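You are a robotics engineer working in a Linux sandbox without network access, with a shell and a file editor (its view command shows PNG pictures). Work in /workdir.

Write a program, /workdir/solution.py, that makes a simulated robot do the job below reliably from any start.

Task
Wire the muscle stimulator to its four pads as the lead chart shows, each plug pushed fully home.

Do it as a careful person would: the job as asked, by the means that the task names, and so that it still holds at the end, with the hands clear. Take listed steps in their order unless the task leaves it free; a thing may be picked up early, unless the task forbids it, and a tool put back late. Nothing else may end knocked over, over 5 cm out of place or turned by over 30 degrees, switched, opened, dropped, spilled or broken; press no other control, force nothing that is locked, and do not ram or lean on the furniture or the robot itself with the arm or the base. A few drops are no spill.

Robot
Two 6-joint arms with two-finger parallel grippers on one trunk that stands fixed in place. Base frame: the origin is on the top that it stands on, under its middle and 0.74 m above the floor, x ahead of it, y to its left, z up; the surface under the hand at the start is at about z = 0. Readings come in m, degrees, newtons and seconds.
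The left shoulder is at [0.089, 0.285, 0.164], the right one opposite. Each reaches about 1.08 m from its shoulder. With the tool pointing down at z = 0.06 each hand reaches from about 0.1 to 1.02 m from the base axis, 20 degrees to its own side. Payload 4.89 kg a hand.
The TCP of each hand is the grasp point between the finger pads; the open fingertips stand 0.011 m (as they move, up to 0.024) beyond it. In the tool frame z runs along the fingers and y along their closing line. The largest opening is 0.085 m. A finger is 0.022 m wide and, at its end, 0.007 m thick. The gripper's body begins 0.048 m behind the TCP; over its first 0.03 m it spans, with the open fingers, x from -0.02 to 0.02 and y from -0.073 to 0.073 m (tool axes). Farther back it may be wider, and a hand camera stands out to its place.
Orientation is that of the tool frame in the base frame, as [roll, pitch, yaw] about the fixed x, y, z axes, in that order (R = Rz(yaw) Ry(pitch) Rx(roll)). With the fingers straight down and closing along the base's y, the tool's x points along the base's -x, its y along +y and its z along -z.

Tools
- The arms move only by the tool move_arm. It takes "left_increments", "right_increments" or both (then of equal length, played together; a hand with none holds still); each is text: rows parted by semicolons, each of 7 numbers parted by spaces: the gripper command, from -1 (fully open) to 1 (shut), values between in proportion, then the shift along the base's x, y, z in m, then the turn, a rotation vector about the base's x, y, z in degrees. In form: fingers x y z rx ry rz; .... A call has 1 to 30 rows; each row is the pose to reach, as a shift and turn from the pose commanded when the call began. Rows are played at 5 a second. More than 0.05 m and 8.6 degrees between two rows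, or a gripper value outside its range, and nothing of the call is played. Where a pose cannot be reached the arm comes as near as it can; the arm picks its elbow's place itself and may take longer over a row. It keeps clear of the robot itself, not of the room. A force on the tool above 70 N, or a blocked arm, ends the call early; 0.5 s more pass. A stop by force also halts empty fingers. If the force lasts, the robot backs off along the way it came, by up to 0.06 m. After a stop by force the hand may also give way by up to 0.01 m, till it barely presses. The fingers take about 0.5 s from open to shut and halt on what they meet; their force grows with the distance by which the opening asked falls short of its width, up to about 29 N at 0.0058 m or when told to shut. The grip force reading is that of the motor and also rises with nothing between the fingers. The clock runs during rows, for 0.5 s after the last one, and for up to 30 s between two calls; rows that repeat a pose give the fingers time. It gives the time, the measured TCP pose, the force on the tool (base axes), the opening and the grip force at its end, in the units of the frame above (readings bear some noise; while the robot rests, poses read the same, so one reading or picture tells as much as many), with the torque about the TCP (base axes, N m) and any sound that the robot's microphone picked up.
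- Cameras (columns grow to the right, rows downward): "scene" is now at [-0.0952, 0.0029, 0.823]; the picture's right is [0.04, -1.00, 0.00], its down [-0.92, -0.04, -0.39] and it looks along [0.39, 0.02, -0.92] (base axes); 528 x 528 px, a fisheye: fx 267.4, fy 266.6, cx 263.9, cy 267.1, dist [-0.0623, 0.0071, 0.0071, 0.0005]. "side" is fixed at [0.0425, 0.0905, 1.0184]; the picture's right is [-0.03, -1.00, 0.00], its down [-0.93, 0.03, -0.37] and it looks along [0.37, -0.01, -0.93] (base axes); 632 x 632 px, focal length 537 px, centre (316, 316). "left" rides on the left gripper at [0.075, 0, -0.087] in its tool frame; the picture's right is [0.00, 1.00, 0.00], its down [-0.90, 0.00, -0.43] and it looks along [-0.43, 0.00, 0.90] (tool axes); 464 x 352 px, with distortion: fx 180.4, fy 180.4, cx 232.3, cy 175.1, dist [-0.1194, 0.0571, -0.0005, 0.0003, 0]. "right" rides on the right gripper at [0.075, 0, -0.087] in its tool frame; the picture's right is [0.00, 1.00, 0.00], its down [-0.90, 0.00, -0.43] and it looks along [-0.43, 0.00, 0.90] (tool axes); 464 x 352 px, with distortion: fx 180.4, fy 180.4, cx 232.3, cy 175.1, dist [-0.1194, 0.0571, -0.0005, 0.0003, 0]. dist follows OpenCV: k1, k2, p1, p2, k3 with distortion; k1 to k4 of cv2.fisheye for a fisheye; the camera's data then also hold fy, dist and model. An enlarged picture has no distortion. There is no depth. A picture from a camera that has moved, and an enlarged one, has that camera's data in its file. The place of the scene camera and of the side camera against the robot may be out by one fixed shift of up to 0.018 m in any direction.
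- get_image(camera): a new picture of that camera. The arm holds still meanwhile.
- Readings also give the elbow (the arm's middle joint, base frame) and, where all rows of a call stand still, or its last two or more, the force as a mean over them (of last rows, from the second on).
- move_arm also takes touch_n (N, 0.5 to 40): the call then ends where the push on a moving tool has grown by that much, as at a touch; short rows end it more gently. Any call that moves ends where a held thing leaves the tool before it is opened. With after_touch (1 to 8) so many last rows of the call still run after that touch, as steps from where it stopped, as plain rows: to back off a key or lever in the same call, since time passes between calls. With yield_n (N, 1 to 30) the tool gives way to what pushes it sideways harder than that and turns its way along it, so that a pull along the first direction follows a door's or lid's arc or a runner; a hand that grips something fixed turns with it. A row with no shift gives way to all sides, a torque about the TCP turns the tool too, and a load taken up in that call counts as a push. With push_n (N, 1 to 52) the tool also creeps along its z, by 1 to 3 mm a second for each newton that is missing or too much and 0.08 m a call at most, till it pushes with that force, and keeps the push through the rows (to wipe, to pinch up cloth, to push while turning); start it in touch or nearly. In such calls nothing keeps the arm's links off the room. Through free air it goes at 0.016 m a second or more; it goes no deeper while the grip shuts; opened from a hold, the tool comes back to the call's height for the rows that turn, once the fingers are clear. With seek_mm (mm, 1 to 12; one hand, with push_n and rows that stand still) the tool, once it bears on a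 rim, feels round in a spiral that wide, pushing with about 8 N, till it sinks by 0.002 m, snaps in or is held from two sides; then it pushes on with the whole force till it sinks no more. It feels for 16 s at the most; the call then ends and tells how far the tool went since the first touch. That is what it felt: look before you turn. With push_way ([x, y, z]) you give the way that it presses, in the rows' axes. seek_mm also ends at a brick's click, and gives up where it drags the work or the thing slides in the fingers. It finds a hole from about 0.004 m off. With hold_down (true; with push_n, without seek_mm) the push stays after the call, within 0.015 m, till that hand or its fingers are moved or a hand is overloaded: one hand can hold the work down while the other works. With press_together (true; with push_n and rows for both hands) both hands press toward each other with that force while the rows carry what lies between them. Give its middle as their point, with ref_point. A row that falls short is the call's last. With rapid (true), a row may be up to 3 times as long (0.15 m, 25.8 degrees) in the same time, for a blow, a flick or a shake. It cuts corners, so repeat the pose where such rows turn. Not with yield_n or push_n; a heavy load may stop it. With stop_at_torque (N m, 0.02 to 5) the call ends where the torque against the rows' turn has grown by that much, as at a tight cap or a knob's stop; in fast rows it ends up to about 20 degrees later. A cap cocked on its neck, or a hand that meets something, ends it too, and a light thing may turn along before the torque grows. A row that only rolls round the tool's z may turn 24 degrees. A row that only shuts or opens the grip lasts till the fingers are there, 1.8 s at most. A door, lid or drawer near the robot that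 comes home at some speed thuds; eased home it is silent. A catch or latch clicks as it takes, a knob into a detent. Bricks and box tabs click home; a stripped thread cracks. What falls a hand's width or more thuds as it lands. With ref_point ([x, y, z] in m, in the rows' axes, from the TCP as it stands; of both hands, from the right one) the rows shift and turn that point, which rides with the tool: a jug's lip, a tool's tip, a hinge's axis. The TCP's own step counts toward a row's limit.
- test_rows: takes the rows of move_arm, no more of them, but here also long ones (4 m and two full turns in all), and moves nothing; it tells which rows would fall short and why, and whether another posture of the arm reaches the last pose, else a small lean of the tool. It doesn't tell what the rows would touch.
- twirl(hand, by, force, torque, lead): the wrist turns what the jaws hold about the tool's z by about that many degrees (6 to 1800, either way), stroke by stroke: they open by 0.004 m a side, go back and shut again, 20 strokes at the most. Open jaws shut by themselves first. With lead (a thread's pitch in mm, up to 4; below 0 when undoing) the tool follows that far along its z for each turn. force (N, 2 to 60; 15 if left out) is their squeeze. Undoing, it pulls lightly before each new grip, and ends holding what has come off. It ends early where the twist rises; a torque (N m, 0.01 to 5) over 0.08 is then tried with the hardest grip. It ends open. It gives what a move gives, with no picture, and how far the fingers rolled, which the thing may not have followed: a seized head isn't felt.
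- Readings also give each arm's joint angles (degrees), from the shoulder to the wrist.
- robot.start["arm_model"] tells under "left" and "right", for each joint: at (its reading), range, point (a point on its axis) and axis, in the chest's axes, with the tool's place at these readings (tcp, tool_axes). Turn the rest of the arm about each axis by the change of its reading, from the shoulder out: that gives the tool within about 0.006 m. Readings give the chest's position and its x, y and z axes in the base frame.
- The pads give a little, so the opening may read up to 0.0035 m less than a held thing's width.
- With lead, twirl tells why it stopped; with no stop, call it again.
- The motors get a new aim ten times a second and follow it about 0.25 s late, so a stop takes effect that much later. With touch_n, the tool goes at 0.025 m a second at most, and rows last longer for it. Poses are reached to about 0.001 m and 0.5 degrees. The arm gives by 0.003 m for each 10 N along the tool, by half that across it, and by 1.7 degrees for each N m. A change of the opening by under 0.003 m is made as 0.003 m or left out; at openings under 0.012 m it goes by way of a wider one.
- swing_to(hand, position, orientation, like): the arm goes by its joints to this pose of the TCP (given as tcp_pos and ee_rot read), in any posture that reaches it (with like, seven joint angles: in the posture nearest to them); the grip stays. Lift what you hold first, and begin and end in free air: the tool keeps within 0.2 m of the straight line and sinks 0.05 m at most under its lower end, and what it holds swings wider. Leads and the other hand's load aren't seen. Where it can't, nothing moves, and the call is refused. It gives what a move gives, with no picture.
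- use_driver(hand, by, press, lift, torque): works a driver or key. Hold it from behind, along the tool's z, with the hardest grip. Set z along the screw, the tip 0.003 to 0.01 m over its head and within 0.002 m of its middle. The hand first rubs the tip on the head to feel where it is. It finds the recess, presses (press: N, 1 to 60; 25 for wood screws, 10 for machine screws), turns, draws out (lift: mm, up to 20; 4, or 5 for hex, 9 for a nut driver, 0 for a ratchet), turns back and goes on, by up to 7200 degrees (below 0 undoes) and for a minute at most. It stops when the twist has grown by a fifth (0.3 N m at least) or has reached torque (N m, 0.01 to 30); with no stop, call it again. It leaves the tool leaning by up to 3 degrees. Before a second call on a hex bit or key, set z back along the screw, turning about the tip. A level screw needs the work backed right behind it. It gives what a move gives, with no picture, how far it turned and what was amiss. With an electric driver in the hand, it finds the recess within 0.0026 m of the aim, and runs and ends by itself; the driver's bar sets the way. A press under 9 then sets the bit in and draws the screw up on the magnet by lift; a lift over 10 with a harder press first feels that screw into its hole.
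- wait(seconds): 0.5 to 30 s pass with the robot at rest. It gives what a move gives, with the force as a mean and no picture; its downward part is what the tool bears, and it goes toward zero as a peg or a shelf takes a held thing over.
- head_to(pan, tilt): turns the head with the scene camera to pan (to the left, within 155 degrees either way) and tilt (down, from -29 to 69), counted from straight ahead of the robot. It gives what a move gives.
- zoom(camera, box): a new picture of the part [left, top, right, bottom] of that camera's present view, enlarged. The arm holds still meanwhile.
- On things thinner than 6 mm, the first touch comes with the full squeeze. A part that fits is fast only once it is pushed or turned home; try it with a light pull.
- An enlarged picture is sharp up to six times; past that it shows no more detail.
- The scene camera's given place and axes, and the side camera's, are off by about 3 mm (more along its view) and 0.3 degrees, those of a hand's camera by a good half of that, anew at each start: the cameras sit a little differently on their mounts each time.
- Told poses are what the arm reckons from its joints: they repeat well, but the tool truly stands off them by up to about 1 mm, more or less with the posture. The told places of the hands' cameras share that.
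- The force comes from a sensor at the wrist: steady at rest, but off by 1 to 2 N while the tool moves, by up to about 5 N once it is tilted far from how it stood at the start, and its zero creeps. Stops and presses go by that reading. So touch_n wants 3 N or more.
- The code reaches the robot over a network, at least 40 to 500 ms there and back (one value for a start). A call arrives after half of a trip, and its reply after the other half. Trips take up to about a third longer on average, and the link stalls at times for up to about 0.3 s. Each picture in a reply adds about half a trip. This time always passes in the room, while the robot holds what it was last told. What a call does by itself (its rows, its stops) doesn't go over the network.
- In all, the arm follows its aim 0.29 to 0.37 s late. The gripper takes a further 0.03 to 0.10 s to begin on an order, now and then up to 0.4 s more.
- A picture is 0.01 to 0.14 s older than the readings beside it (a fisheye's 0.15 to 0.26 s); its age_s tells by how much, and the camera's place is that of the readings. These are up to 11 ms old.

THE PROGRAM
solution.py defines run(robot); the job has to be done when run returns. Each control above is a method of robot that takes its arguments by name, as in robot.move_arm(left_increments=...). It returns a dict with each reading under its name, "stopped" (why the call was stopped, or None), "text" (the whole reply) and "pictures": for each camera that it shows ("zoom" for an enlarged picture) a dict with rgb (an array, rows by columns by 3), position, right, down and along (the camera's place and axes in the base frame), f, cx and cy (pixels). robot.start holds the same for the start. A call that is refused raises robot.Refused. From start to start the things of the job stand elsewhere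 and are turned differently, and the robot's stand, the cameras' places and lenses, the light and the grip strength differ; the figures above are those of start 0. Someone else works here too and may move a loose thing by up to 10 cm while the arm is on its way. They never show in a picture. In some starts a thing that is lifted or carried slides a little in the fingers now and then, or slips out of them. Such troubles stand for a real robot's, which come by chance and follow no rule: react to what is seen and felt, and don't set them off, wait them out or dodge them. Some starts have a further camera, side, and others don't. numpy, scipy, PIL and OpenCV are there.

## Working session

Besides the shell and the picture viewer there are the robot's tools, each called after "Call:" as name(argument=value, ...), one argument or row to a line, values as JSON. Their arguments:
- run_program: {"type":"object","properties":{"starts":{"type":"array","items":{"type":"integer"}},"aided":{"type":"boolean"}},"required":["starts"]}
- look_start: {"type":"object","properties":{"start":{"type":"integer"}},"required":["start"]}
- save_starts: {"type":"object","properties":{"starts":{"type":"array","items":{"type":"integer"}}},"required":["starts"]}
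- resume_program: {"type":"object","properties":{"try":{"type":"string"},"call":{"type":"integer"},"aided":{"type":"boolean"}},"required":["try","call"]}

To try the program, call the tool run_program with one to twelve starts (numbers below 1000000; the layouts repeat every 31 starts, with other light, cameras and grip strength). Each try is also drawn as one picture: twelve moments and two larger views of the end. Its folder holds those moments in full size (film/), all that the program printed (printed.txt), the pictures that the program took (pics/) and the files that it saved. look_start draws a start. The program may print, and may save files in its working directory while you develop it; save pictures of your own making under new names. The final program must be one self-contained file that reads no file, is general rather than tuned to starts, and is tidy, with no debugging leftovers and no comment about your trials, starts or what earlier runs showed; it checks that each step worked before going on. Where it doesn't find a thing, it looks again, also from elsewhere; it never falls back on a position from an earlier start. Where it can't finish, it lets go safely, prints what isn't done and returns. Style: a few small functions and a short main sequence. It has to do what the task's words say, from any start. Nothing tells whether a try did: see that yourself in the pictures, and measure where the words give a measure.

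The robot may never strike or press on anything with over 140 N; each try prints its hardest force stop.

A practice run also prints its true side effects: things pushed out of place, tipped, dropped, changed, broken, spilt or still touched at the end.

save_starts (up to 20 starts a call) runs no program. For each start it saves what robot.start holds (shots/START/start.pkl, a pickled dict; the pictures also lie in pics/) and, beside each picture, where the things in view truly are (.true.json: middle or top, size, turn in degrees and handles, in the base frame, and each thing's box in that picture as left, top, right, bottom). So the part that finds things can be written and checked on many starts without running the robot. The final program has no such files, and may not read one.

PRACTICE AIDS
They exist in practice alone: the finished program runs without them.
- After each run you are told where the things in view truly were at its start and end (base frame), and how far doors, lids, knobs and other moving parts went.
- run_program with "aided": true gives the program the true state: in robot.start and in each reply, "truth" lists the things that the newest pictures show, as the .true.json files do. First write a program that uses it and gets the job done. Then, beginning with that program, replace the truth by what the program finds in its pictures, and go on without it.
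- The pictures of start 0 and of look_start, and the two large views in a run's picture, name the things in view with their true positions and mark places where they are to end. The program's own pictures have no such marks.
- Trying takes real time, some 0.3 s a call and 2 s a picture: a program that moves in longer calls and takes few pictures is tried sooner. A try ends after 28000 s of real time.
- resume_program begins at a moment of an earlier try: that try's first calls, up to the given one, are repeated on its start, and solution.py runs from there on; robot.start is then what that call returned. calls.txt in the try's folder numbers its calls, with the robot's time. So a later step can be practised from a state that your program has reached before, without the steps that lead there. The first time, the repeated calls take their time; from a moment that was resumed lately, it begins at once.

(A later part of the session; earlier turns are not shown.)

```bash
cd /workdir; cat src/p5_cords.py
```

```text
# ---------------------------------------------------------------- moving things out of the way

PINCH, GYRATION, FORECOURT = 0.02, 0.075, (-0.18, -0.05, -0.11, 0.11)
FEET = [(SHOULDER * mirror * [1, 1, 0], 0.075) for mirror in MIRROR.values()] + [(0.02 * X, 0.045)]


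def pinch_pose(spot, flip, lean, height=0.0):
    return grasp_pose(spot + [0, 0, 0, flip], lean, 0, height)


def is_plug(scene, lead, spot):
    return any(spot is plug for plug in scene.plugs[lead.colour])


def tip_pose(case, hand, stance, height):
    """TCP pose with one tip of the shut fingers this high over the stimulator's end on this hand's side."""
    side, (twist, lean, roll) = -MIRROR[hand][1], stance
    inward = heading(case[3] - side * 90)
    R = turn(inward, roll) @ turn(np.cross(inward, UP), lean) @ tool_axes(heading(case[3] + twist), -UP, 0)
    tip = R @ [-PAD_HALF * np.sign(R[2, 0].round(2)), -0.007 * np.sign(R[2, 1]), FINGERTIP]
    return placed(case, [0, side * (CASE[3] - 0.01), CASE_TOP + height]) - tip, R


def tip_options(scene, hand):
    """Costs and stances for tipping the stimulator with this hand, and the balls that then cover its arm."""
    found = []
    for stance in product((0, 180), (20, 35, 50), (0, -25, 25)):
        pose = tip_pose(scene.poses['output'], hand, stance, 0.02)
        if can_bear(scene, hand, pose) and clearance(scene, hand, shifted(pose, 0.08 * UP), alone=True) > 0.002:
            found.append(((stance[1] + abs(stance[2])) / 5000, stance, arm_balls(hand, inverse(hand, pose))))
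    return found


def lifting(hand, grasp, height=0.35):
    """Poses that draw the fingers back from a pinch, then raise them upright and clear of the arm's own base."""
    clear, top, base = backed(grasp, 0.09), at_height(grasp[0][:2], height), SHOULDER * MIRROR[hand]
    top[0] = max(top[0], base[0] + np.sqrt(max(0.27 ** 2 - (top[1] - base[1]) ** 2, 0)))
    upright = tool_axes(np.cross(UP, grasp[1][:, 1]), -UP, 0)
    return straight(grasp, clear, 0.03) + straight(clear, (top, upright), 0.03)


def pinches(scene, lead, places, onward, tipper=None):
    """Unlike ways (hand, spot, stance, note) of taking a lead at one of the (cost, spot, note) places, the best first.

    The hand also needs room at the poses that onward gives for it. If a hand has to tip the stimulator meanwhile,
    the other one takes the lead and leaves it room.
    """
    hands, tips = ([OTHER[tipper]], tip_options(scene, tipper)) if tipper else (MIRROR, [])
    stances = list(product((0, 180), (0, -20, 20), (0, -20, 20, -35, 35)))
    options = [(cost + (abs(lean) + abs(twist)) / 4000 + 0.004 * (spot[1] * MIRROR[hand][1] > 0.15)
                + 0.02 * setbacks_at(lead, spot), (hand, spot, (flip + twist, lean), note))
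               for (cost, spot, note), hand, (flip, twist, lean) in product(places, hands, stances)
               if setbacks_at(lead, spot) < 2]

    def gap(option):
        hand, spot, stance, note = option
        grasp, widths = pinch_pose(spot, *stance), (GAPE, 0.011) if is_plug(scene, lead, spot) else (PINCH, 0.006)
        least = grasp_room(scene, hand, lead.colour, spot, grasp, *widths)
        if least <= -0.002:
            return least
        poses = onward(hand, grasp, note)
        return min(least, room(scene, hand, *poses), 0.008 + arm_gaps(tips, hand, [grasp, *poses]).max() if tipper else 1)

    def alike(a, b):
        return a[0] == b[0] and near(a[1], [b[1]], 0.04) and heading(a[1][3] + a[2][0]) @ heading(b[1][3] + b[2][0]) > 0
    while choice := best_of(options, gap, least=-0.002):
        yield choice
        options = [pair for pair in options if not alike(pair[1], choice)]


def pinch(arm, scene, lead, spot, stance):
    """Take a lead between the fingertips. A plug keeps them too far apart to catch another cord as well."""
    thick = is_plug(scene, lead, spot)
    arm.opening = GAPE if thick else PINCH
    travel(arm, scene, backed(pinch_pose(spot, *stance), 0.09))
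    if thick:
        spot = sight(arm, lead.colour, spot, PLUG_RADIUS, partial(find_plugs, least=0.45))
    else:
        spot = sight(arm, lead.colour, spot, 0.0015, partial(find_cord, apart=0.003))
    come_down(arm, scene, pinch_pose(spot, *stance, -0.001), 0.0105)
    middle, others = spot[:3] + 0.003 * UP, [colour for colour in HUES if colour != lead.colour]
    if not thick and cord_beside(arm.look(middle, 4.5), middle, heading(spot[3] + stance[0]), others, (-0.016, 0.013), (0, PINCH / 2)):
        raise Trouble('another cord lies between the fingers')
    arm.take(scene.anchor(lead))
    if not 0.0012 < arm.width < 0.0135:
        raise Trouble('it is not in the fingers')
    arm.play([shifted(arm.told, 0.005 * UP)])


def pinned_by(scene, lead):
    """The end ('pad', 'output') whose thing may stand on the cord of a lead that lies as it was found; or None."""
    if lead.moved or lead.seated:
        return None
    hidden = scene.cover('output')
    onward = [(spot[:3] + t * heading(spot[3]))[:2] for spot in scene.cords[lead.colour] if near(spot, hidden, 0.025)
              for t in np.linspace(-0.12, 0.12, 25)]
    marks, case = scene.marks[lead.colour], hidden if lead.snags else footprint(scene.poses['output'], CASE)
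    if near(np.vstack([marks, *onward]), case, 0.008).any():
        return 'output'
    return 'pad' if near(marks, footprint(scene.poses['pad'], BOARD), 0.008).any() else None


def must_go(scene, lead):
    """Whether a loose lead lies under something, or where the hands need room before the outputs."""
    before = footprint(scene.poses['output'], FORECOURT)
    return bool(pinned_by(scene, lead)) or not lead.seated and near(scene.marks[lead.colour], before, 0.005).sum() > 50


def along_cord(start, spots, longest, limit):
    """The length of the shortest chain of links, each about in line with the cord, from a start to each spot."""
    poses = np.array([start, *spots])
    links = poses[:, None, :2] - poses[:, :2]
    lengths = np.linalg.norm(links, axis=-1)
    askew = abs(links[..., 0] * np.cos(np.radians(poses[:, 3])) + links[..., 1] * np.sin(np.radians(poses[:, 3]))) < 0.75 * lengths
    askew[0] &= np.isfinite(start[3])
    return dijkstra(lengths * ~(askew | askew.T) * (lengths < longest), indices=0, limit=limit)[1:]


def loose_end_places(scene, lead):
    """(cost, spot, hang) for lifting a half-wired lead; hang is the most cord that can lie beyond the spot."""
    spots, plugs, anchor = scene.cords[lead.colour], scene.plugs[lead.colour], scene.anchor(lead)
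    runs = 0.85 * along_cord(np.r_[scene.shadow(anchor), 0, np.nan], spots, 0.1, CORD)
    hangs = CORD - np.where(np.isfinite(runs), runs, distance_to(np.reshape(spots, (-1, 4)), [anchor]))
    for plug in plugs:
        hangs = np.minimum(hangs, 0.02 + along_cord(np.r_[placed(plug, -0.02 * X), plug[3]], spots, 0.032, 0.14))
    return [(0, plug, 0) for plug in plugs] + [(0.01 + hang / 6, spot, hang) for spot, hang in zip(spots, hangs) if hang < 0.3]


def lift_places(scene, lead, pinned):
    """(cost, spot, hang) for lifting a loose lead: mid-cord, but close to a plug if it has to be drawn from under something."""
    marks, plugs = scene.marks[lead.colour], scene.plugs[lead.colour]
    ends, places = [placed(plug, 0.005 * X)[:2] for plug in plugs] or [marks[marks[:, 0].argmin()]], []
    for spot in scene.cords[lead.colour] + plugs:
        hang = min(distance_to(spot, ends), CORD / 2)
        if not pinned:
            places.append(((CORD / 2 - hang) / 5, spot, hang))
        elif hang < 0.13:
            places.append(((abs(hang - 0.04) + abs(spot[1] - scene.poses[pinned][1])) / 5, spot, hang))
    return places


def free_places(scene, lead, length, farthest):
    """(cost, place) pairs: free places for the plugs of a lead whose cord is laid out along the place's heading."""
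    hard = np.vstack([scene.clutter] + [ring(foot, radius, 24)[0][:, :2] for foot, radius in FEET]
                     + [footprint(scene.poses[end], box)[:, :2] for end, (box, _) in SHAPES.items()])
    soft = np.vstack([marks for colour, marks in scene.marks.items() if colour != lead.colour]
                     + [footprint(scene.poses['output'], FORECOURT)[:, :2]] * (not lead.seated))
    xy = grid((0.14, -0.34), (0.56, 0.9), 0.025).reshape(-1, 2)
    yaws = np.arange(-180, 180, 15) if lead.seated else np.arange(-120, 121, 15)
    hole, costs = scene.hole(lead, next(iter(lead.seated), 'pad'))[0][:2], []
    far = np.linalg.norm(xy - hole, axis=1)
    parking = np.inf if not must_go(scene, lead) else 0.02 if scene.lies_away(lead) and not lead.moved else 0.15
    detour = np.where((far < farthest) & (scene.by_the_board(xy) | bool(lead.seated)), 0, parking)
    for yaw in yaws:
        if lead.seated:  # The cord should run on toward its seated end, and not double back over the plug.
            course = (1 - unit(hole - xy) @ heading(yaw)[:2]) / 30 + np.maximum(0.27 - far, 0) / 6
        else:
            course = np.maximum(far - 0.25, 0) / 10 + abs(yaw) / 30000
        line = xy[:, None] + np.linspace(-0.035, length + 0.02, 10)[:, None] * heading(yaw)[:2]
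        gaps = [distance_to(line, points, 0.1) for points in (hard, soft)]
        plugs, cord = np.minimum(*gaps)[:, :3].min(1), gaps[0].min(1)
        surveyed = inside(line[..., 0], line[..., 1], (0.07, 0.64, -0.46, min(scene.wall, 1) - 0.05)).all(1)
        costs.append(np.where((plugs > 0.025) & (cord > 0.015) & surveyed, detour, np.inf)
                     + np.maximum(0.075 - plugs, 0) + np.maximum(0.06 - cord, 0) / 2
                     + np.maximum(0.04 - gaps[1], 0).mean(1) / 3 + course)
    return sorted([(row[k], np.r_[spot, 0, yaws[k]]) for spot, row in zip(xy, np.transpose(costs))
                   for k in row.argsort()[:7:2] if row[k] < np.inf], key=lambda pair: pair[0])


def takeable(scene, place, grips):
    """The share of the plugs that one of these grips could take, of those that come to lie about at this place."""
    plugs = [place + [*aside * heading(place[3] + 90), 180 + twist]
             for aside, twist in ((-0.03, -33), (0.03, -16), (0, 0), (-0.03, 16), (0.03, 33))]
    return np.mean([any(winding(plug, hand, lean, final) < MOST_WINDING - 10
                        and all(clearance(scene, hand, backed(plug_grasp(plug, lean), back)) > 0.003 for back in (0, 0.09))
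                        for _, hand, lean, final in grips) for plug in plugs])


def landings(scene, lead, grips, start, places):
    """(cost, place) pairs: of the free places, some good ones near the start where the lead's plugs could be taken."""
    found = []
    for cost, place in places:
        if len(found) > 40 and cost > sorted(pair[0] for pair in found)[20]:
            break
        shares = np.array([takeable(scene, place, choices) for choices in grips.values()])
        tried = sum(near(place, [other], 0.06) and heading(place[3]) @ heading(other[3]) > 0.85 for other in lead.landings)
        if shares[0]:
            found.append((cost + 0.06 * (1 - shares).sum() + 0.03 * tried + distance_to(place, [start]) / 60, place))
    return found


def laying(drop):
    """The hand's way, from the place where a hanging plug is set down, that lays out the cord above it."""
    if drop < 0.35:
        return np.array([[0, 0, drop + 0.04], [drop + 0.02, 0, 0.034 if drop else 0.028]])
    return np.array([[0, 0.03, drop + 0.04], [0.22, 0.03, drop - 0.18], [0.22, -0.03, drop - 0.23], [CORD - drop, -0.03, 0.036]])


def leashed(poses, anchor, reach):
    """The poses, each drawn toward the anchor, if there is one, till it is within this reach."""
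    if anchor is None:
        return poses
    return [(anchor + (p - anchor) * min(reach / np.linalg.norm(p - anchor), 1), R) for p, R in poses]


def plan_carry(scene, lead, grips, hand, spot, stance, hang):
    """A place where a pinched lead's plugs can be taken, how high to lift it, and poses that lay it out there; or None."""
    grasp, anchor, reach = pinch_pose(spot, *stance), scene.anchor(lead), CORD - hang - 0.04
    drop = min(hang, 0.14) if lead.seated else CORD - hang
    tops = leashed([lifting(hand, grasp, z)[-1] for z in (min(drop + 0.21, 0.62), min(drop + 0.15, 0.54), 0.35)], anchor, reach)
    top, steps = next((pose for pose in tops if clearance(scene, hand, pose) > 0), tops[-1]), laying(drop)
    plug = min(scene.plugs[lead.colour], key=lambda plug: distance_to(spot, [plug]), default=None)
    if plug is None or hang > 0.15:
        sides = {90: 0, -90: 0}
    else:
        ahead = heading(plug[3]) if plug is spot else plug[:3] - spot[:3]
        facing = 180 * int(ahead @ heading(spot[3] + stance[0]) > 0)
        sides = {facing: 0} if hang < 0.02 else {facing: 0, facing - 45: 0.003, facing + 45: 0.003, 90: 0.01, -90: 0.01}

    def corners(place, side):
        R = tool_axes(heading(place[3] + side), -UP, 0)
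        return leashed([(p, R) for p in placed(place, [[*steps[0, :2], min(top[0][2], 0.54)], *steps])], anchor, reach)

    def poses(option):
        return [pose for a, b in zip([top, *corners(*option)], corners(*option)) for pose in straight(a, b, 0.025)]
    farthest = np.sqrt(max(reach ** 2 - drop ** 2, 0.22 ** 2)) if lead.seated else 1
    places = (pair for pair in free_places(scene, lead, steps[:, 0].max(), min(farthest, 0.42))
              if any(room(scene, hand, *corners(pair[1], side)) > 0.002 for side in sides))
    choice = best_of([(cost + sides[side] + abs((place[3] + side - spot[3] - stance[0] + 180) % 360 - 180) / 30000, (place, side))
                      for cost, place in landings(scene, lead, grips, spot, places) for side in sides],
                     lambda option: room(scene, hand, *poses(option)[::-2]))
    DEBUG.append(('landing', hand, spot, stance, hang, choice))
    return choice and (choice[0], top[0][2], poses(choice))


def plan_move(scene, lead, grips):
    """(hand, spot, stance, hang, place, height, poses) for carrying a lead to where its loose plugs can be taken."""
    marks, pinned, anchor = scene.marks[lead.colour], pinned_by(scene, lead), scene.anchor(lead)
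    if not len(marks):
        raise Trouble('it is not in view')
    places = loose_end_places(scene, lead) if lead.seated else lift_places(scene, lead, pinned)
    tipper = 'right' if marks[:, 1].mean() > scene.poses['output'][1] else 'left'

    def onward(hand, grasp, hang):
        return leashed(lifting(hand, grasp, 0.25 if lead.seated else 0.35)[::-3], anchor, CORD - hang)
    for choice in islice(pinches(scene, lead, places, onward, tipper if pinned == 'output' else None), 5):
        if carrying := plan_carry(scene, lead, grips, *choice):
            return *choice, *carrying
    raise Trouble('there is no room to move it')


def tip_up(arm, scene, stroke):
    """Bear on the stimulator's end on this arm's side and draw it outward, so that its other end comes up."""
    options, lifter = tip_options(scene, arm.hand), scene.arms[OTHER[arm.hand]]
    gaps = arm_gaps(options, lifter.hand, [lifter.pose, *lifting(lifter.hand, lifter.pose)[::-3]])
    choice = best_of([(cost, (stance, gap)) for (cost, stance, _), gap in zip(options, gaps)], lambda option: option[1],
                     least=-0.012)
    if choice is None:
        raise Trouble('there is no room to tip the stimulator off it')
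    arm.opening = 0
    travel(arm, scene, tip_pose(scene.poses['output'], arm.hand, choice[0], 0.1), least=-0.012)
    with suppress(Trouble):  # The other hand may hide it.
        locate(scene, 'output', arm.look(placed(scene.poses['output'], 0.04 * UP), 1.25))
    arm.bracing, drag = True, -stroke * MIRROR[arm.hand][1] * heading(scene.poses['output'][3] + 90)
    arm.go(tip_pose(scene.poses['output'], arm.hand, choice[0], 0.02), 0.02)
    bear_down(arm, 52)
    arm.play(straight(arm.told, shifted(arm.told, drag), 0.002))
    return drag


def move_lead(scene, lead, hand, spot, stance, hang, place, height, path):
    """Lift a lead, feeling whether it snags, and carry it to where its plugs can be taken."""
    arm, helper, tries = scene.arms[hand], scene.arms[OTHER[hand]], min(lead.snags, 2)
    pinned = pinned_by(scene, lead) == 'output'
    pinch(arm, scene, lead, spot, stance)
    drag = tip_up(helper, scene, 0.02 + 0.003 * tries) if pinned else None
    feel = {'touch_n': 5 + tries} if pinned or tries or lead.seated or is_plug(scene, lead, spot) else {}
    free = arm.play(leashed(lifting(hand, arm.told, height), arm.anchor, CORD - hang), 6, **feel)
    if not free:
        lead.snags += 1
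        arm.play(straight(arm.told, shifted(arm.taken_at, 0.015 * UP), 0.02), touch_n=6)
        let_go(arm, GAPE)
    if pinned:
        helper.play(straight(helper.told, shifted(helper.told, -0.75 * drag), 0.002))
        ease_off(helper)
        retire(helper, scene)
    if not free:
        raise Trouble('it does not come up freely')
    arm.follow(straight(arm.told, path[0], 0.025) + path[1:], **feel if lead.seated and hang else {})
    lead.moved = True
    lead.landings.append(place)
    let_go(arm, GAPE)


def lies_at_foot(scene, lead):
    """Whether a lead lies against a foot of the robot, close to it or where the foot hides it."""
    feet = [(scene.shadow(np.linspace(foot, foot + 0.14 * UP, 8)), radius + 0.02) for foot, radius in FEET]
    return any(near(scene.marks[lead.colour], *foot).sum() > 5 for foot in feet)


def hover_views(scene, place):
    """Two pictures of a place from a hand that hovers over it, from sides unlike each other's and the head's."""
    def hover(yaw):
        return at_height(place[:2], 0.22) - 0.04 * heading(yaw), tool_axes(heading(yaw), -UP, 0)
    options = [(heading(yaw)[:2] @ unit(scene.eye[:2] - place[:2]) / 100, (hand, hover(yaw - 55), hover(yaw + 55)))
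               for hand, yaw in product(MIRROR, range(0, 360, 20))]
    if (choice := best_of(options, lambda option: room(scene, *option))) is None:
        raise Trouble('there is no room to look at it')
    arm, pics = scene.arms[choice[0]], []
    arm.opening = PINCH
    for pose in choice[1:]:
        travel(arm, scene, pose)
        pics.append(arm.look(at_height(place[:2], 0.04), 1.3))
    retire(arm, scene)
    return pics


def in_space(scene, colour, pics):
    """A lead's marks, each raised along the head camera's ray to where these pictures show the cord too, or else NaN."""
    shares = np.linspace(0, 0.16, 100)[:, None]
    rays = (1 - shares) * at_height(scene.marks[colour], 0)[:, None] + shares * scene.eye
    seen = np.min([sample(cv2.dilate(tint(log_colours(pic), colour), np.ones((4, 4))), project(pic, rays)) for pic in pics], 0)
    best = ndimage.gaussian_filter1d(np.minimum(seen, 0.6), 2).argmax(1)
    return np.where(seen.max(1, keepdims=True) > 0.4, rays[range(len(rays)), best], np.nan)


def arched_places(scene, lead, pad, output):
    """(cost, spot, length) for pinching a cord that is wired between these points, about this length of it from the pad."""
    if not (spots := scene.cords[lead.colour]):
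        raise Trouble('it is not in view')
    runs = 0.85 * np.nan_to_num(along_cord(np.r_[scene.shadow(pad), 0, np.nan], spots, 0.1, CORD), posinf=0)
    costs = abs(runs - (CORD - np.linalg.norm(pad - output)) / 2) / 5 + [0.01 * setbacks_at(lead, spot) for spot in spots]
    pics, places = hover_views(scene, 0.7 * spots[costs.argmin()][:3] + 0.3 * pad), []
    cords = {colour: in_space(scene, colour, pics) for colour in HUES if len(scene.marks[colour])}
    others = np.nan_to_num(np.vstack([-UP] + [cords[colour] for colour in cords if colour != lead.colour]), nan=-1)
    for spot, run, cost in zip(spots, runs, costs):
        points = cords[lead.colour][near(scene.marks[lead.colour], [spot], 0.015)]
        points = points[np.isfinite(points[:, 0])]
        if len(points) > 25:
            middle = np.median(points, 0)
            _, spread, (way, _) = np.linalg.svd(points[:, :2] - middle[:2], full_matrices=False)
            crowding = max(0.03 - distance_to(middle, others[others[:, 2] > middle[2] - 0.02]), 0)
            pose = np.r_[middle[:2], max(middle[2] - 0.014, 0), np.degrees(np.arctan2(way[1], way[0]))]
            places.append((cost + points[:, 2].std() + spread[1] / spread[0] / 50 + crowding, pose,
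                           max(run, np.linalg.norm(middle - pad))))
    return places


def plan_draw(scene, pad, output, hand, grasp, length):
    """Poses that take a pinched cord over its pad plug and down beyond it, away from the robot; or None."""
    away, (start, R) = unit(unit((pad - output) * [1, 1, 0]) + 0.7 * X), grasp
    rest = max(CORD - length - 0.04, np.linalg.norm(start - output))

    def poses(goal):
        corners = start, at_height(0.8 * start[:2] + 0.2 * goal[:2], 0.13), at_height(goal[:2], 0.13), goal
        return leashed(leashed(through([(p, R) for p in corners], 0.005), output, rest), pad, length + 0.02)
    options = [(abs(veer) / 5000 + z / 5, at_height(pad[:2], z) + max(length - 0.05, 0.05) * turn(UP, veer) @ away)
               for veer, z in product(range(-60, 61, 20), (0.045, 0.07, 0.11))]
    goal = best_of(options, lambda goal: room(scene, hand, *poses(goal)[:8:-6]))
    DEBUG.append(('draw', hand, grasp[0], length, goal))
    return None if goal is None else poses(goal)


def plan_tug(scene, lead):
    """(hand, grasp, poses) for drawing a wired cord away from the robot."""
    ends = [scene.seated_body(lead, end, BODY + SLEEVE)[-1] for end in THINGS]
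    options = [(cost + abs(lean) / 4000, (hand, pinch_pose(spot, flip, lean), length)) for (cost, spot, length), hand, flip, lean
               in product(arched_places(scene, lead, *ends), MIRROR, (0, 180), (0, -20, 20))]
    while choice := best_of(options, lambda way: room(scene, way[0], shifted(way[1], 0.012 * UP), backed(way[1], 0.09))):
        hand, grasp, _ = choice
        if path := plan_draw(scene, *ends, *choice):
            return hand, grasp, path
        options = [(cost, way) for cost, way in options if way[0] != hand or rows_apart(way[1], grasp, 0.008) > 4]
    raise Trouble('there is no room to take it')


def tug_cord(scene, lead):
    """Draw a wired cord away from the robot, gently enough to leave its plugs in."""
    hand, grasp, path = plan_tug(scene, lead)
    arm = scene.arms[hand]
    lead.setbacks.append(scene.shadow(grasp[0]))
    arm.opening = GAPE
    travel(arm, scene, backed(grasp, 0.09))
    come_down(arm, scene, grasp, 0.0105)
    arm.grip(0)
    if not 0.0006 < arm.width < 0.008:
        raise Trouble('it is not in the fingers')
    arm.play(path, 30, touch_n=4)
    let_go(arm)


def slid(case, aside, stroke):
    """Where a push on the stimulator's front, this far left of its middle, takes it."""
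    turning = -stroke * aside / (GYRATION ** 2 + aside ** 2)
    return case + np.r_[(stroke + turning * aside) * heading(case[3]), np.degrees(turning)]


def plan_slide(scene):
    """(hand, pose, stroke) for sliding the stimulator back a little, if no hand fits between it and the robot.

    Its outer end, which has nothing behind it, should go farthest. The inner hand lies along its front and cannot turn it.
    """
    case, first, options = scene.poses['output'], scene.first.poses['output'], []
    way, outer = heading(case[3]), np.sign(case[1] - scene.poses['pad'][1])
    blockers = np.vstack([scene.clutter, footprint(scene.poses['pad'], BOARD)[:, :2]])
    wanted = 0.245 - distance_to(placed(case, SOCKETS), [foot for foot, _ in FEET]).min()
    for hand, aside, stroke in product(MIRROR, outer * np.array([0.02, 0.04, 0.055, 0.07]), np.linspace(0.01, 0.06, 11)):
        end = slid(case, aside * (MIRROR[hand][1] != outer), stroke)
        turned = abs(end[3] - first[3]) + abs(end[3] - case[3])  # It may turn more than foreseen.
        if wanted < max(stroke, 0.024) or not near(end, [first], 0.044) or turned > 25 \
                or near(footprint(end, CASE), blockers, 0.003).any():
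            continue
        outcome = abs(end[3] + 7 * outer) / 1000 - (end - case)[:3] @ way / 3 + abs(aside) / 50
        for lean, tilt, before in product((12, 7), range(-70, 71, 10), (0.03, 0.016)):
            R = tool_axes(way, turn(way, tilt) @ -UP, lean)
            pose = placed(case, [CASE[0] - before, aside, 0.042]) - R @ [PAD_HALF, 0, FINGERTIP], R
            options.append((outcome + abs(tilt) / 20000 - lean / 3000 - before / 3, (hand, pose, stroke)))
    return best_of(options, lambda option: room(scene, option[0], option[1], backed(option[1], 0.06)), 0.01, -0.005)


def slide_back(scene, _, hand, pose, stroke):
    """Feel for the stimulator's front with shut fingers, and push it back by this stroke."""
    arm, way = scene.arms[hand], heading(scene.poses['output'][3])
    arm.opening = 0
    travel(arm, scene, backed(pose, 0.06), least=-0.01)
    arm.go(pose, 0.02, touch_n=6)
    arm.play(straight(arm.told, shifted(arm.told, 0.06 * way), 0.003), touch_n=4)
    if 'force' not in (arm.stopped or ''):
        raise Trouble('the stimulator is not where it was')
    arm.go(shifted(arm.told, (stroke + 0.002) * (way + 0.1 * UP)), 0.003, touch_n=35)
```

```bash
cd /workdir; cat src/p6_main.py; cat src/devtail.py 2>/dev/null || cat devtail.py
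```

```text
# ---------------------------------------------------------------- the job

MOST_STEPS, MOST_TUGS = 90, 4


def open_work(scene):
    """The leads that are not wired or lie against the robot, the most urgent first.

    The pads nearer the stimulator come first, so that no cord arches over a pad that is still empty.
    But no further lead is fetched while two lie loose by the board.
    """
    crowded = sum(len(lead.seated) < 2 and not scene.lies_away(lead) for lead in scene.leads) > 1

    def urgency(lead):
        away = scene.lies_away(lead)
        return lead.tries // 5, not lead.seated, not must_go(scene, lead), crowded and away, -PADS[lead.pad, 1], away, lead.output
    return (sorted([lead for lead in scene.leads if lead.undone()], key=urgency)
            or [lead for lead in scene.leads if lead.tugs < MOST_TUGS and lies_at_foot(scene, lead)])


def plan_step(scene, lead):
    """What to do next for a lead: the place that is concerned, the action and its further arguments."""
    if not lead.undone():
        lead.tugs += 1
        return scene.hole(lead, 'pad')[0], tug_cord, []
    case, loose = scene.poses['output'], [end for end in THINGS if end not in lead.seated]
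    for end in lead.undone():
        if end in lead.seated and setbacks_at(lead, scene.hole(lead, end)[0]) < 4:
            return scene.hole(lead, end)[0], push_again, [end]
    if not loose:
        raise Trouble('its plug does not go home')
    if not setbacks_at(lead, case) and (choice := plan_slide(scene)):
        return case, slide_back, choice
    grips = {end: usable_grips(scene, lead, end) for end in loose}
    if choice := choose_plug(scene, lead, grips):
        return choice[0], plug_in, choice
    choice = plan_move(scene, lead, grips)
    return choice[1], move_lead, choice


def put_back(arm, scene):
    arm.play(straight(arm.told, shifted(arm.told, 0.03 * UP), 0.02))
    travel(arm, scene, shifted(arm.taken_at, 0.04 * UP), step=0.03)
    arm.play(straight(arm.told, shifted(arm.taken_at, 0.003 * UP), 0.005), touch_n=6)


def withdraw(scene):
    """Put back what a hand still holds, lift the hands clear and park both arms."""
    arms = sorted(scene.arms.values(), key=lambda arm: not arm.bracing)
    for arm in arms:
        if arm.taken_at is not None and arm.width > 0.001 and not arm.docked:
            with suppress(Trouble):
                put_back(arm, scene)
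        if arm.bracing:
            ease_off(arm)
        elif arm.opening == 0 or arm.pose[0][2] < 0.1:
            let_go(arm)
    for arm in arms + arms:
        if abs(arm.q - PARK).max() > 3:
            with suppress(Trouble):
                retire(arm, scene)


def calibrate(head, scene):
    """Correct the hand cameras' places by the fingers, and the head camera's by where a hand camera sees the board."""
    for arm in scene.arms.values():
        arm.lens_shift -= finger_middle(arm.look(arm.pose[0], 3), arm.pose, arm.width, 0.007)
        DEBUG.append(('lens', arm.lens_shift))
    head.calibrated, lead = True, scene.leads[0]
    _, hand, lean, _ = usable_grips(scene, lead, 'pad')[0]
    try:
        carry(scene.arms[hand], scene, lead, 'pad', planned_hold(lean))
    finally:
        withdraw(scene)
    board = scene.poses['pad']
    if locate(scene, 'pad', head.look(footprint(board, 1.25 * np.array(BOARD)))):
        head.correct(at_height(board[:2], 0) - scene.poses['pad'][:3])
        DEBUG.append(('shift', head.shift))


def take_step(scene):
    """Do one step for the most urgent lead that allows one."""
    for lead in open_work(scene):
        try:
            place, action, arguments = plan_step(scene, lead)
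        except Trouble as trouble:
            print(f'{lead.colour} lead: {trouble}')
            continue
        DEBUG.append(('state', {l.colour: list(l.seated) for l in scene.leads}))
        DEBUG.append(('work', lead.colour, lead.undone(), action.__name__, place, arguments[1:] if action is plug_in else arguments[2:] if action in (slide_back, tug_cord) else ''))
        lead.tries += 1
        try:
            action(scene, lead, *arguments)
        except Trouble as trouble:
            print(f'{lead.colour} lead: {trouble}')
            lead.setbacks.append(place[:2])
        return withdraw(scene)
    for lead in scene.leads:
        lead.setbacks.clear()
    raise Trouble('no lead can be worked on')


def clear_the_view(arms):
    """Raise the arms that are not parked, then swing them to where they park."""
    arms = [arm for arm in arms.values() if abs(arm.q - PARK).max() > 3]
    for arm in arms:
        arm.opening = GAPE
        arm.play(swung(arm.hand, arm.q, np.r_[arm.q[0], PARK[1:]], 0.045))
    for arm in arms:
        arm.play(swung(arm.hand, arm.q, PARK, 0.045))


def report(leads):
    """Print what is left undone."""
    ends = [f'the {lead.colour} lead into {f"pad {lead.letter}" if end == "pad" else f"output {lead.output + 1}"}'
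            for lead in leads for end in lead.undone()]
    print('Not done:', ', '.join(ends) or ('a cord still lies against the robot' if leads else 'none of the wiring'))


def run(robot):
    arms, head, leads = {hand: Arm(robot, hand) for hand in MIRROR}, Head(robot), []
    pans = [0, 15, -15, 30, 0, 8]
    head.aim(pans.pop(0))
    for _ in range(MOST_STEPS):
        try:
            clear_the_view(arms)
            leads = leads or read_wiring(head)
            scene = survey(head, arms, leads)
            if not head.calibrated:
                calibrate(head, scene)
            elif open_work(scene):
                take_step(scene)
            else:
                return
        except Trouble as trouble:
            print(trouble)
            if not pans:
                break
            head.aim(pans.pop(0))
    report(leads)


# ---- dev wrapper
import pickle, time, sys
np.set_printoptions(precision=4, suppress=True, linewidth=220)
_LOG = open('log.txt', 'w', buffering=1)
class _D(list):
    def append(self, x):
        print('   ', x, file=_LOG)
        if type(x) is tuple and type(x[0]) is str and x[0] == 'work':
            _W.append((x[1], x[3]))
            if len(_W) > 45 or len(_W) > 5 and len(set(_W[-6:])) == 1: raise SystemExit
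_W = []
DEBUG = _D()
class _Spy:
    def __init__(s, r): s.r, s.start, s.Refused, s.n, s.calls, s.last, s.t0 = r, r.start, r.Refused, 0, 0, r.start, time.time()
    def __getattr__(s, name):
        def call(**kw):
            out = getattr(s.r, name)(**kw); s.calls += 1
            f = sys._getframe(1); who = []
            while f and len(who) < 4:
                if f.f_code.co_name not in ('play', 'follow', 'go', '<listcomp>', 'call', '<lambda>'): who.append(f.f_code.co_name)
                f = f.f_back
            who = '<'.join(who[:3])
            if name == 'move_arm':
                s.last = out; h = 'left' if 'left_increments' in kw else 'right'
                print(s.calls, f"t{out['t']:.0f}", who, h[0], np.array(out[h+'_tcp_pos']), np.round(out[h+'_ee_rot']).astype(int).tolist(), 'F', out[h+'_wrist_force'], 'w', out[h+'_width'], out[h+'_finger_force'], ('oF '+str(out[OTHER[h]+'_wrist_force'])) if np.abs(out[OTHER[h]+'_wrist_force']).max()>4 else '', [l for l in out['text'].split('\n') if 'sound' in l or 'click' in l or 'thud' in l or 'hear' in l or 'hardest' in l] or '', (out['stopped'] or '')[:90].replace('stopped in ','').replace('the force on the tool changed by as much as was asked','TOUCH'), file=_LOG)
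            elif name == 'zoom':
                pic = out['pictures']['zoom']; s.n += 1
                pickle.dump({'pic': pic, 'who': who, 'cam': kw['camera'], 'truth': out.get('truth'), 'read': {k: v for k, v in s.last.items() if k not in ('pictures', 'truth', 'arm_model')}}, open(f'z{s.n:03d}.pkl', 'wb'))
                print(s.calls, f'z{s.n:03d}', who, kw['camera'], f'real {time.time()-s.t0:.0f}', file=_LOG)
            return out
        return call
_run = globals().get('trial') or run
_print = print
def print(*a, **k):
    _print(*a, **k)
    if 'file' not in k:
        _print('##', *a, file=_LOG); _N.append(1)
        if len(_N) > 20 and _run is _real: raise SystemExit
_N, _real = [], run
def run(robot):
    for h in MIRROR:
        if h not in robot.start['pictures']: robot.start['pictures'][h] = robot.get_image(camera=h)['pictures'][h]
    with suppress(SystemExit): _run(_Spy(robot))
```

```bash
cd /workdir; cat src/p3_scene.py
```

```text
# ---------------------------------------------------------------- the scene

@dataclass
class Lead:
    """A line of the chart, with the ends ('pad', 'output') that were put in and what has been tried so far.

    An end is done once it has been heard to snap in, unless it is seen to stand out by a gap afterwards.
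    """
    colour: str
    output: int
    letter: str
    pad: int
    seated: set = field(default_factory=set)
    snapped: set = field(default_factory=set)
    gaps: dict = field(default_factory=dict)
    landings: list = field(default_factory=list)
    setbacks: list = field(default_factory=list)
    grips_tried: list = field(default_factory=list)
    braces_tried: list = field(default_factory=list)
    tries: int = 0
    snags: int = 0
    tugs: int = 0
    moved: bool = False

    def undone(self):
        return [end for end in THINGS if end not in self.snapped or self.gaps.get(end, 0) > HOME]

    def unplug(self, end):
        self.seated.discard(end)
        self.snapped.discard(end)
        self.gaps.pop(end, None)


@dataclass
class Scene:
    """What the head camera shows. Marks are the points of the table that have a lead's colour."""
    eye: np.ndarray
    arms: dict
    leads: list
    poses: dict
    first: 'Scene' = None
    wall: float = 9.0
    clutter: np.ndarray = None
    tall: np.ndarray = None
    marks: dict = field(default_factory=dict)
    cords: dict = field(default_factory=dict)
    plugs: dict = field(default_factory=dict)
    obstacles: list = field(default_factory=list)
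    braces: dict = field(default_factory=dict)

    def hole(self, lead, end):
        """Where this end of the lead belongs, and the way that it goes in."""
        pose = self.poses[end]
        if end == 'pad':
            return placed(pose, PADS[lead.pad]), -UP
        return placed(pose, SOCKETS[lead.output]), heading(pose[3])

    def by_the_board(self, xy):
        """Which places lie on the board's side of the table, and not on the stimulator's."""
        return abs(xy[..., 1] - self.poses['pad'][1]) < abs(xy[..., 1] - self.poses['output'][1])

    def lies_away(self, lead):
        return not len(self.marks[lead.colour]) or not self.by_the_board(self.marks[lead.colour].mean(0))

    def seated_body(self, lead, end, length):
        hole, way = self.hole(lead, end)
        return hole - np.linspace(0.004, length, 8)[:, None] * way

    def anchor(self, lead):
        """Where the cord leaves the seated plug of a half-wired lead; None for any other lead."""
        return self.seated_body(lead, *lead.seated, BODY + SLEEVE)[-1] if len(lead.seated) == 1 else None

    def shadow(self, points):
        """The points of the table that these points hide from the head camera."""
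        return (self.eye + (points - self.eye) * self.eye[2] / (self.eye[2] - points[..., 2:]))[..., :2]

    def cover(self, end):
        """The points of the table that the board or the stimulator stands on or hides."""
        box, top = SHAPES[end]
        return self.shadow(np.vstack([footprint(self.poses[end], box, z) for z in np.linspace(0, top, 5)]))

    def map_obstacles(self):
        """List what stands on the table, each as the points that it covers and its height."""
        board, case = self.poses['pad'], self.poses['output']
        found = [(self.clutter, 0.2), (self.tall, 0.32), (footprint(case, CASE), CASE_TOP), (footprint(board, BOARD), BOARD_TOP),
                 (np.vstack([ring(pad, 0.012, 12)[0] for pad in placed(board, PADS)]), PADS[0, 2])]
        for lead in self.leads:
            for end in lead.seated.difference(lead.undone()):
                body = self.seated_body(lead, end, 0.045)
                found.append((np.vstack([ring(point, PLUG_RADIUS, 6)[0] for point in body]), body[-1, 2] + PLUG_RADIUS))
        self.obstacles = [(cKDTree(points[:, :2]), top) for points, top in found if len(points)]
        self.braces = {}

    def gap_to(self, balls):
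        """The least gap between these balls and what stands on the table."""
        gaps = []
        for tree, top in self.obstacles:
            beside, above = tree.query(balls[:, :2])[0], balls[:, 2] - top
            gaps.append(np.where(beside < 0.0036, above, np.hypot(beside, np.maximum(above, 0))) - balls[:, 3])
        return np.min(gaps)


def footprint(pose, box, z=0):
    return placed(pose, at_height(grid(box[::2], box[1::2], 0.005), z).reshape(-1, 3))


def distance_to(xy, points, most=1.0):
    """How far each of the places xy lies from the nearest of the points, on the table."""
    if not len(points):
        return np.full(np.shape(xy)[:-1], most)
    tree = cKDTree(np.asarray(points)[:, :2])
    return np.minimum(tree.query(np.asarray(xy)[..., :2], distance_upper_bound=most)[0], most)


def near(xy, points, distance):
    return distance_to(xy, points, distance) < distance


class Head:
    """The camera on the robot's head."""

    def __init__(self, robot):
        self.robot, self.lens, self.chart, self.first = robot, None, None, None
        self.shift, self.calibrated = np.zeros(3), False

    def corrected(self, pic):
        return dict(pic, position=pic['position'] + self.shift)

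    def correct(self, shift):
        """Take the camera to stand off its told place by this shift, and forget what was surveyed before."""
        self.shift, self.first = shift, None
        self.lens, self.chart = self.corrected(self.lens), self.corrected(self.chart)

    def aim(self, pan):
        self.robot.head_to(pan=pan, tilt=67)
        self.lens = self.corrected(self.robot.get_image(camera='scene')['pictures']['scene'])

    def look(self, points):
        """An undistorted picture that takes in these points."""
        pixels = project(self.lens, points)
        middle, half = (pixels.min(0) + pixels.max(0)) / 2, np.ptp(pixels, axis=0).max() / 2
        box = np.clip([middle - half, middle + half], 0, self.lens['rgb'].shape[1::-1]).ravel()
        return self.corrected(self.robot.zoom(camera='scene', box=np.round(box).astype(int).tolist())['pictures']['zoom'])

    def look_over(self, xs, ys):
        return self.look([[x, y, 0] for x in np.linspace(*xs, 3) for y in np.linspace(*ys, 3)])

    def behind_chart(self, xy):
        """Which places on the table the chart hides."""
        sheet = np.linalg.inv(chart_sheet(find_bars(self.chart)))
        spots = cv2.perspectiveTransform(project(self.chart, at_height(xy, 0)), sheet)
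        return inside(spots[..., 0], spots[..., 1], (-0.3, 1.3, -2.5, 3.6))


def find_wall(view, xy):
    """The y of the dark crease at the foot of a wall to the left, if there is one."""
    profile = np.median(view[xy[:, 0, 0] > 0.25].mean(-1), 0)
    dip = (ndimage.gaussian_filter1d(profile, 12) - ndimage.gaussian_filter1d(profile, 2)) * (xy[0, :, 1] > 0.5)
    return xy[0, dip.argmax(), 1] if dip.max() > 0.1 else 9.0


def large_parts(mask, gap, area, step):
    """The parts of a mask, joined over this gap, that cover at least this area."""
    parts, _ = ndimage.label(cv2.dilate(np.uint8(mask), disc(gap, step)))
    return (np.bincount(parts.ravel(), mask.ravel())[parts] * step ** 2 > area) & (parts > 0)


def long_parts(mask, gap, length, step):
    """The parts of a mask, joined over this gap, that reach over at least this length."""
    parts, _ = ndimage.label(cv2.dilate(np.uint8(mask), disc(gap, step)))
    spans = [np.hypot(*(np.array(parts[box].shape) * step - gap)) for box in ndimage.find_objects(parts)]
    return np.array([0, *spans])[parts] > length


def find_clutter(view, step, known):
    """Mask of whatever else stands on the table, with all that it hides."""
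    edges = (ndimage.gaussian_gradient_magnitude(view.mean(-1), 0.002 / step) > 15 * step) & ~known
    edges &= large_parts(edges, 0.012, 0.0006, step)
    border = int(0.05 / step)
    closed = cv2.morphologyEx(np.pad(np.uint8(edges), border), cv2.MORPH_CLOSE, disc(0.06, step))
    closed[-border:] = closed[:, :border] = 1
    filled = ndimage.binary_fill_holes(closed)[border:-border, border:-border]
    return filled & large_parts(filled, step, 0.003, step)


def find_flats(pics):
    """Poses of the board, which takes the leads' pad ends, and of the stimulator."""
    poses = {}
    for end, low, high, least in ('pad', (0.1, -0.3), (0.55, 0.6), 0.45), ('output', (0.2, -0.1), (0.5, 0.7), 0.35):
        found = (find_flat(pics, end, low, high, range(-most, most + 1, 3), least) for most in (45, 87))
        poses[end] = next((pose for pose in found if pose is not None), None)
        if poses[end] is None:
            raise Trouble(f'the {THINGS[end]} is not in view')
    return poses


def find_leads(scene, masks, xy, step):
    """Note the marks, the cord and the loose plugs of each lead, each spot with the height of what it lies on."""
    board = scene.shadow(footprint(scene.poses['pad'], BOARD, BOARD_TOP))
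    for colour, mask in masks.items():
        mask = mask * long_parts(mask > 0.5, 0.009, 0.044, step)
        scene.marks[colour], scene.cords[colour], scene.plugs[colour] = xy[mask > 0.5], [], []
        lead = next(lead for lead in scene.leads if lead.colour == colour)
        if len(scene.marks[colour]):
            crop = ndimage.find_objects(cv2.dilate(np.uint8(mask > 0.5), disc(0.02, step)))[0]
            seated = [spot for end in lead.seated for spot in scene.shadow(scene.seated_body(lead, end, 0.05))]
            cord = find_cord(mask[crop], xy[crop], step, range(0, 180, 10), 0.015)
            slant = (scene.marks[colour].mean(0) - scene.eye[:2]) / scene.eye[2]
            plugs = find_plugs(mask[crop], xy[crop], step, range(0, 360, 10), slant)
            scene.cords[colour] = [spot for spot in cord if not near(spot, seated, 0.05) and not near(spot, plugs, 0.03)]
            scene.plugs[colour] = [plug for plug in plugs if not near(plug, seated, 0.02)][:2 - len(lead.seated)]
            for spot in scene.cords[colour] + scene.plugs[colour]:
                spot[2] = BOARD_TOP * near(spot, board, 0.004)


def check_seats(head, scene, end, leads):
    """Measure how deep these leads' plugs sit at this end; those that are gone count as loose again."""
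    pose, box = scene.poses[end], BOARD if end == 'pad' else (-0.12, 0.06, -0.11, 0.11)
    pic = head.look(footprint(pose, box, 0.04))
    scene.poses[end] = fit_flat(pic, end, pose)
    for lead in leads:
        gap = seat_gap(pic, lead.colour, *scene.hole(lead, end))
        if gap is not None:
            lead.gaps[end] = gap
        elif not plug_before(pic, lead.colour, *scene.hole(lead, end)):
            lead.unplug(end)
    scene.poses[end] = pose


def survey(head, arms, leads):
    """Find everything on the table; both arms have to be parked."""
    pics = [head.look_over((0.02, 0.66), (y - 0.24, y + 0.24)) for y in (-0.24, 0.22, 0.7)]
    scene, step = Scene(pics[0]['position'], arms, leads, find_flats(pics)), 0.0015
    popped = any('pop' in arm.heard for arm in arms.values())
    for end in THINGS:
        if doubtful := [lead for lead in leads if end in lead.seated and (popped or end in lead.undone())]:
            check_seats(head, scene, end, doubtful)
    for arm in arms.values():
        arm.heard = ''
    xy = grid((0.0, -0.5), (0.66, 1.0), step)
    view = top_view(pics, at_height(xy, 0.004))
    scene.wall = find_wall(view, xy)
    bases = near(xy, scene.shadow(np.vstack([forward(hand, PARK)[2][:, :3] for hand in MIRROR])), 0.11)
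    post = near(xy, scene.shadow(POST_BALLS[[0, 1, 2, -1], :3]), 0.07)
    label = near(xy, scene.shadow(footprint(scene.poses['output'], LABEL, CASE_TOP)), 0.008)
    things = near(xy, np.vstack([scene.cover(end) for end in THINGS]), 0.025)
    masks = {colour: lead_mask(view, colour, step) * ~label for colour in HUES}
    masks['blue'] *= ~near(xy, scene.shadow(np.vstack([forward(hand, PARK)[2][3:, :3] for hand in MIRROR])), 0.085)
    coloured = cv2.dilate(np.uint8(sum(masks.values()) > 0.5), disc(0.022, step)) > 0
    chart = head.behind_chart(xy)
    clutter = chart | find_clutter(view, step, bases | post | things | coloured | (xy[..., 1] > scene.wall - 0.03))
    scene.clutter = xy[::4, ::4][clutter[::4, ::4]]
    scene.first = head.first = head.first or scene
    scene.clutter = np.unique(np.vstack([scene.clutter, scene.first.clutter]), axis=0)
    topless = scene.shadow(at_height(scene.clutter, 0.2))[:, 0] > xy[..., 0].max()  # Its top is not surveyed.
    scene.tall = scene.clutter[topless & ~near(scene.clutter, xy[::4, ::4][chart[::4, ::4]], 0.08)]
    find_leads(scene, {colour: mask * ~clutter * (xy[..., 1] < scene.wall + 0.01) for colour, mask in masks.items()},
               xy, step)
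    scene.map_obstacles()
    return scene


def look_at_chart(head):
    """An enlarged picture of the lead chart."""
    for y in (0.15, -0.1, 0.4, -0.35):
        wide = head.look_over((0.45, 0.9), (y - 0.28, y + 0.28))
        with suppress(Trouble):
            corners = np.float32([[[-0.4, -2.5], [1.4, -2.5], [-0.4, 4], [1.4, 4]]])
            pixels = cv2.perspectiveTransform(corners, chart_sheet(find_bars(wide)))[0] - [wide['cx'], wide['cy']]
            return head.look(wide['position'] + wide['along'] * wide['f'] + pixels @ [wide['right'], wide['down']])
    raise Trouble('the lead chart is not in view')


def read_wiring(head):
    """The leads as the chart lists them, each with its output and its pad."""
    head.chart = look_at_chart(head)
    board = find_flats([head.look_over((0.02, 0.66), (y - 0.24, y + 0.24)) for y in (-0.1, 0.35)])['pad']
    letters = read_pads(head.look(footprint(board, 1.15 * np.array(BOARD))), board)
    return [Lead(colour, output, letter, letters.index(letter))
            for output, (colour, letter) in enumerate(read_chart(head.chart))]


# ---------------------------------------------------------------- keeping clear

def clearance(scene, hand, pose, alone=False):
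    """The least gap, at this pose, between the arm and the scene, itself and (unless alone) the other arm."""
    q = inverse(hand, pose)
    if q is None:
        return -1
    (_, links, base), tool = forward(hand, q), hand_balls(pose)
    balls, wide = np.vstack([tool, links]), np.vstack([tool, links + LINK_CAPS])
    own = min(gaps_between(balls[:len(tool) + 6], base).min() - 0.032, gaps_between(tool, links[8:]).min() - 0.03,
              (LIMITS[2, 1] - 4.3 - q[2]) / 200)
    gaps = [strictly(own), scene.wall - 0.005 - (balls[:, 1] + balls[:, 3]).max(), scene.gap_to(wide),
            np.subtract(*np.vstack([tool[~FINGER_BALLS], wide[len(tool):]])[:, 2:].T).min() + 0.01,
            gaps_between(balls, POST_BALLS).min()]
    if not alone:
        gaps.append(arms_apart(np.vstack([balls, base]), scene.arms[OTHER[hand]].balls)[0])
    return min(gaps)


def room(scene, hand, *poses):
    return min(clearance(scene, hand, pose) for pose in poses)


def best_of(options, gap_of, enough=0.015, least=0.002):
    """Of (cost, option) pairs, the option with the most room for its cost; None if none has room."""
    best, score = None, -np.inf
    for cost, option in sorted(options, key=lambda pair: pair[0]):
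        if enough - cost <= score:
            break
        gap = min(gap_of(option), enough)
        if gap > least and gap - cost > score:
            best, score = option, gap - cost
    return best


def ways(arm, stops):
    """(cost, joint angles) of ways through these stops: direct, raised or swung out at the ends, or round by the front."""
    for detours in product([(0, 0), (0, 10), (0, 20), (0, 35), (15, 5), (30, 15)], repeat=2):
        first, last = (q - [out, rise, 0, rise / 2, 0, 0] for q, (out, rise) in zip((stops[0], stops[-1]), detours))
        yield np.sum(detours) / 4000, [stops[0], first, *stops[1:-1], last, stops[-1]]
    ends = [forward(arm.hand, q)[0] for q in (stops[0], stops[-1])]
    for *p, (_, R) in product((0.25, 0.37, 0.5), (-0.3, -0.15, 0, 0.15), (0.2, 0.3, 0.42), ends):
        hub = np.array(p) * MIRROR[arm.hand]
        if (q := inverse(arm.hand, (hub, R))) is not None:
            yield sum(np.linalg.norm(hub - end[0]) for end in ends) / 70, [stops[0], q, stops[-1]]


def travel(arm, scene, goal, via=(), step=0.045, least=-0.005):
    """Swing the arm to a pose by the shortest way that passes everything and leaves a held lead's cord slack."""
    stops = [inverse(arm.hand, pose) for pose in (arm.told, *via, goal)]
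    stops[0] = arm.q if stops[0] is None else stops[0]
    if any(q is None for q in stops):
        raise Trouble(f'that is out of the {arm.hand} arm\'s reach')

    def path(corners):
        return [pose for a, b in zip(corners, corners[1:]) for pose in swung(arm.hand, a, b, step)] or [goal]

    def gap(corners):
        least_gap, floor = 1, min(arm.told[0][2], goal[0][2]) - 0.04
        for pose in path(corners):
            if least_gap > least and min(np.linalg.norm(pose[0] - end[0]) for end in (arm.told, goal)) > 0.03:
                slack = 1 if arm.anchor is None else CORD - np.linalg.norm(pose[0] - arm.anchor)
                least_gap = min(least_gap, clearance(scene, arm.hand, pose), pose[0][2] - floor, slack)
        return least_gap
    corners = best_of(ways(arm, stops), gap, 0.02, least)
    if corners is None:
        raise Trouble(f'the {arm.hand} arm has no clear way there')
    arm.follow(path(corners))


def rise(arm, scene):
    """Raise the hand from among the wired cords. One that has caught on it is felt, and slackened till it drops off."""
    for roll in (0, 0, 20, -40, 0):
        p, R = arm.told
        lift, floor = max(0.26 - p[2], 0), min(clearance(scene, arm.hand, arm.told), 0) - 0.002
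        tops = [(p + share * lift * (UP + ahead * X), turn(R[:, 0], roll) @ R)
                for share, ahead in product((1, 0.7, 0.4), (0, 0.3, 0.7))]
        top = next((top for top in tops if room(scene, arm.hand, *straight(arm.told, top, 0.02)) > floor), None)
        if top is None or lift < 0.02 or arm.play(straight(arm.told, top, 0.005), 30, touch_n=3.5) or not arm.stopped:
            return
        DEBUG.append(('caught', arm.told[0]))
        arm.play(straight(arm.told, between(arm.told, (p, R), min(0.04 / max(arm.told[0][2] - p[2], 0.001), 1)), 0.01))


def retire(arm, scene):
    """Take an empty hand to where it parks."""
    if any(lead.seated for lead in scene.leads):
        rise(arm, scene)
    travel(arm, scene, forward(arm.hand, PARK)[0], least=-9)
```

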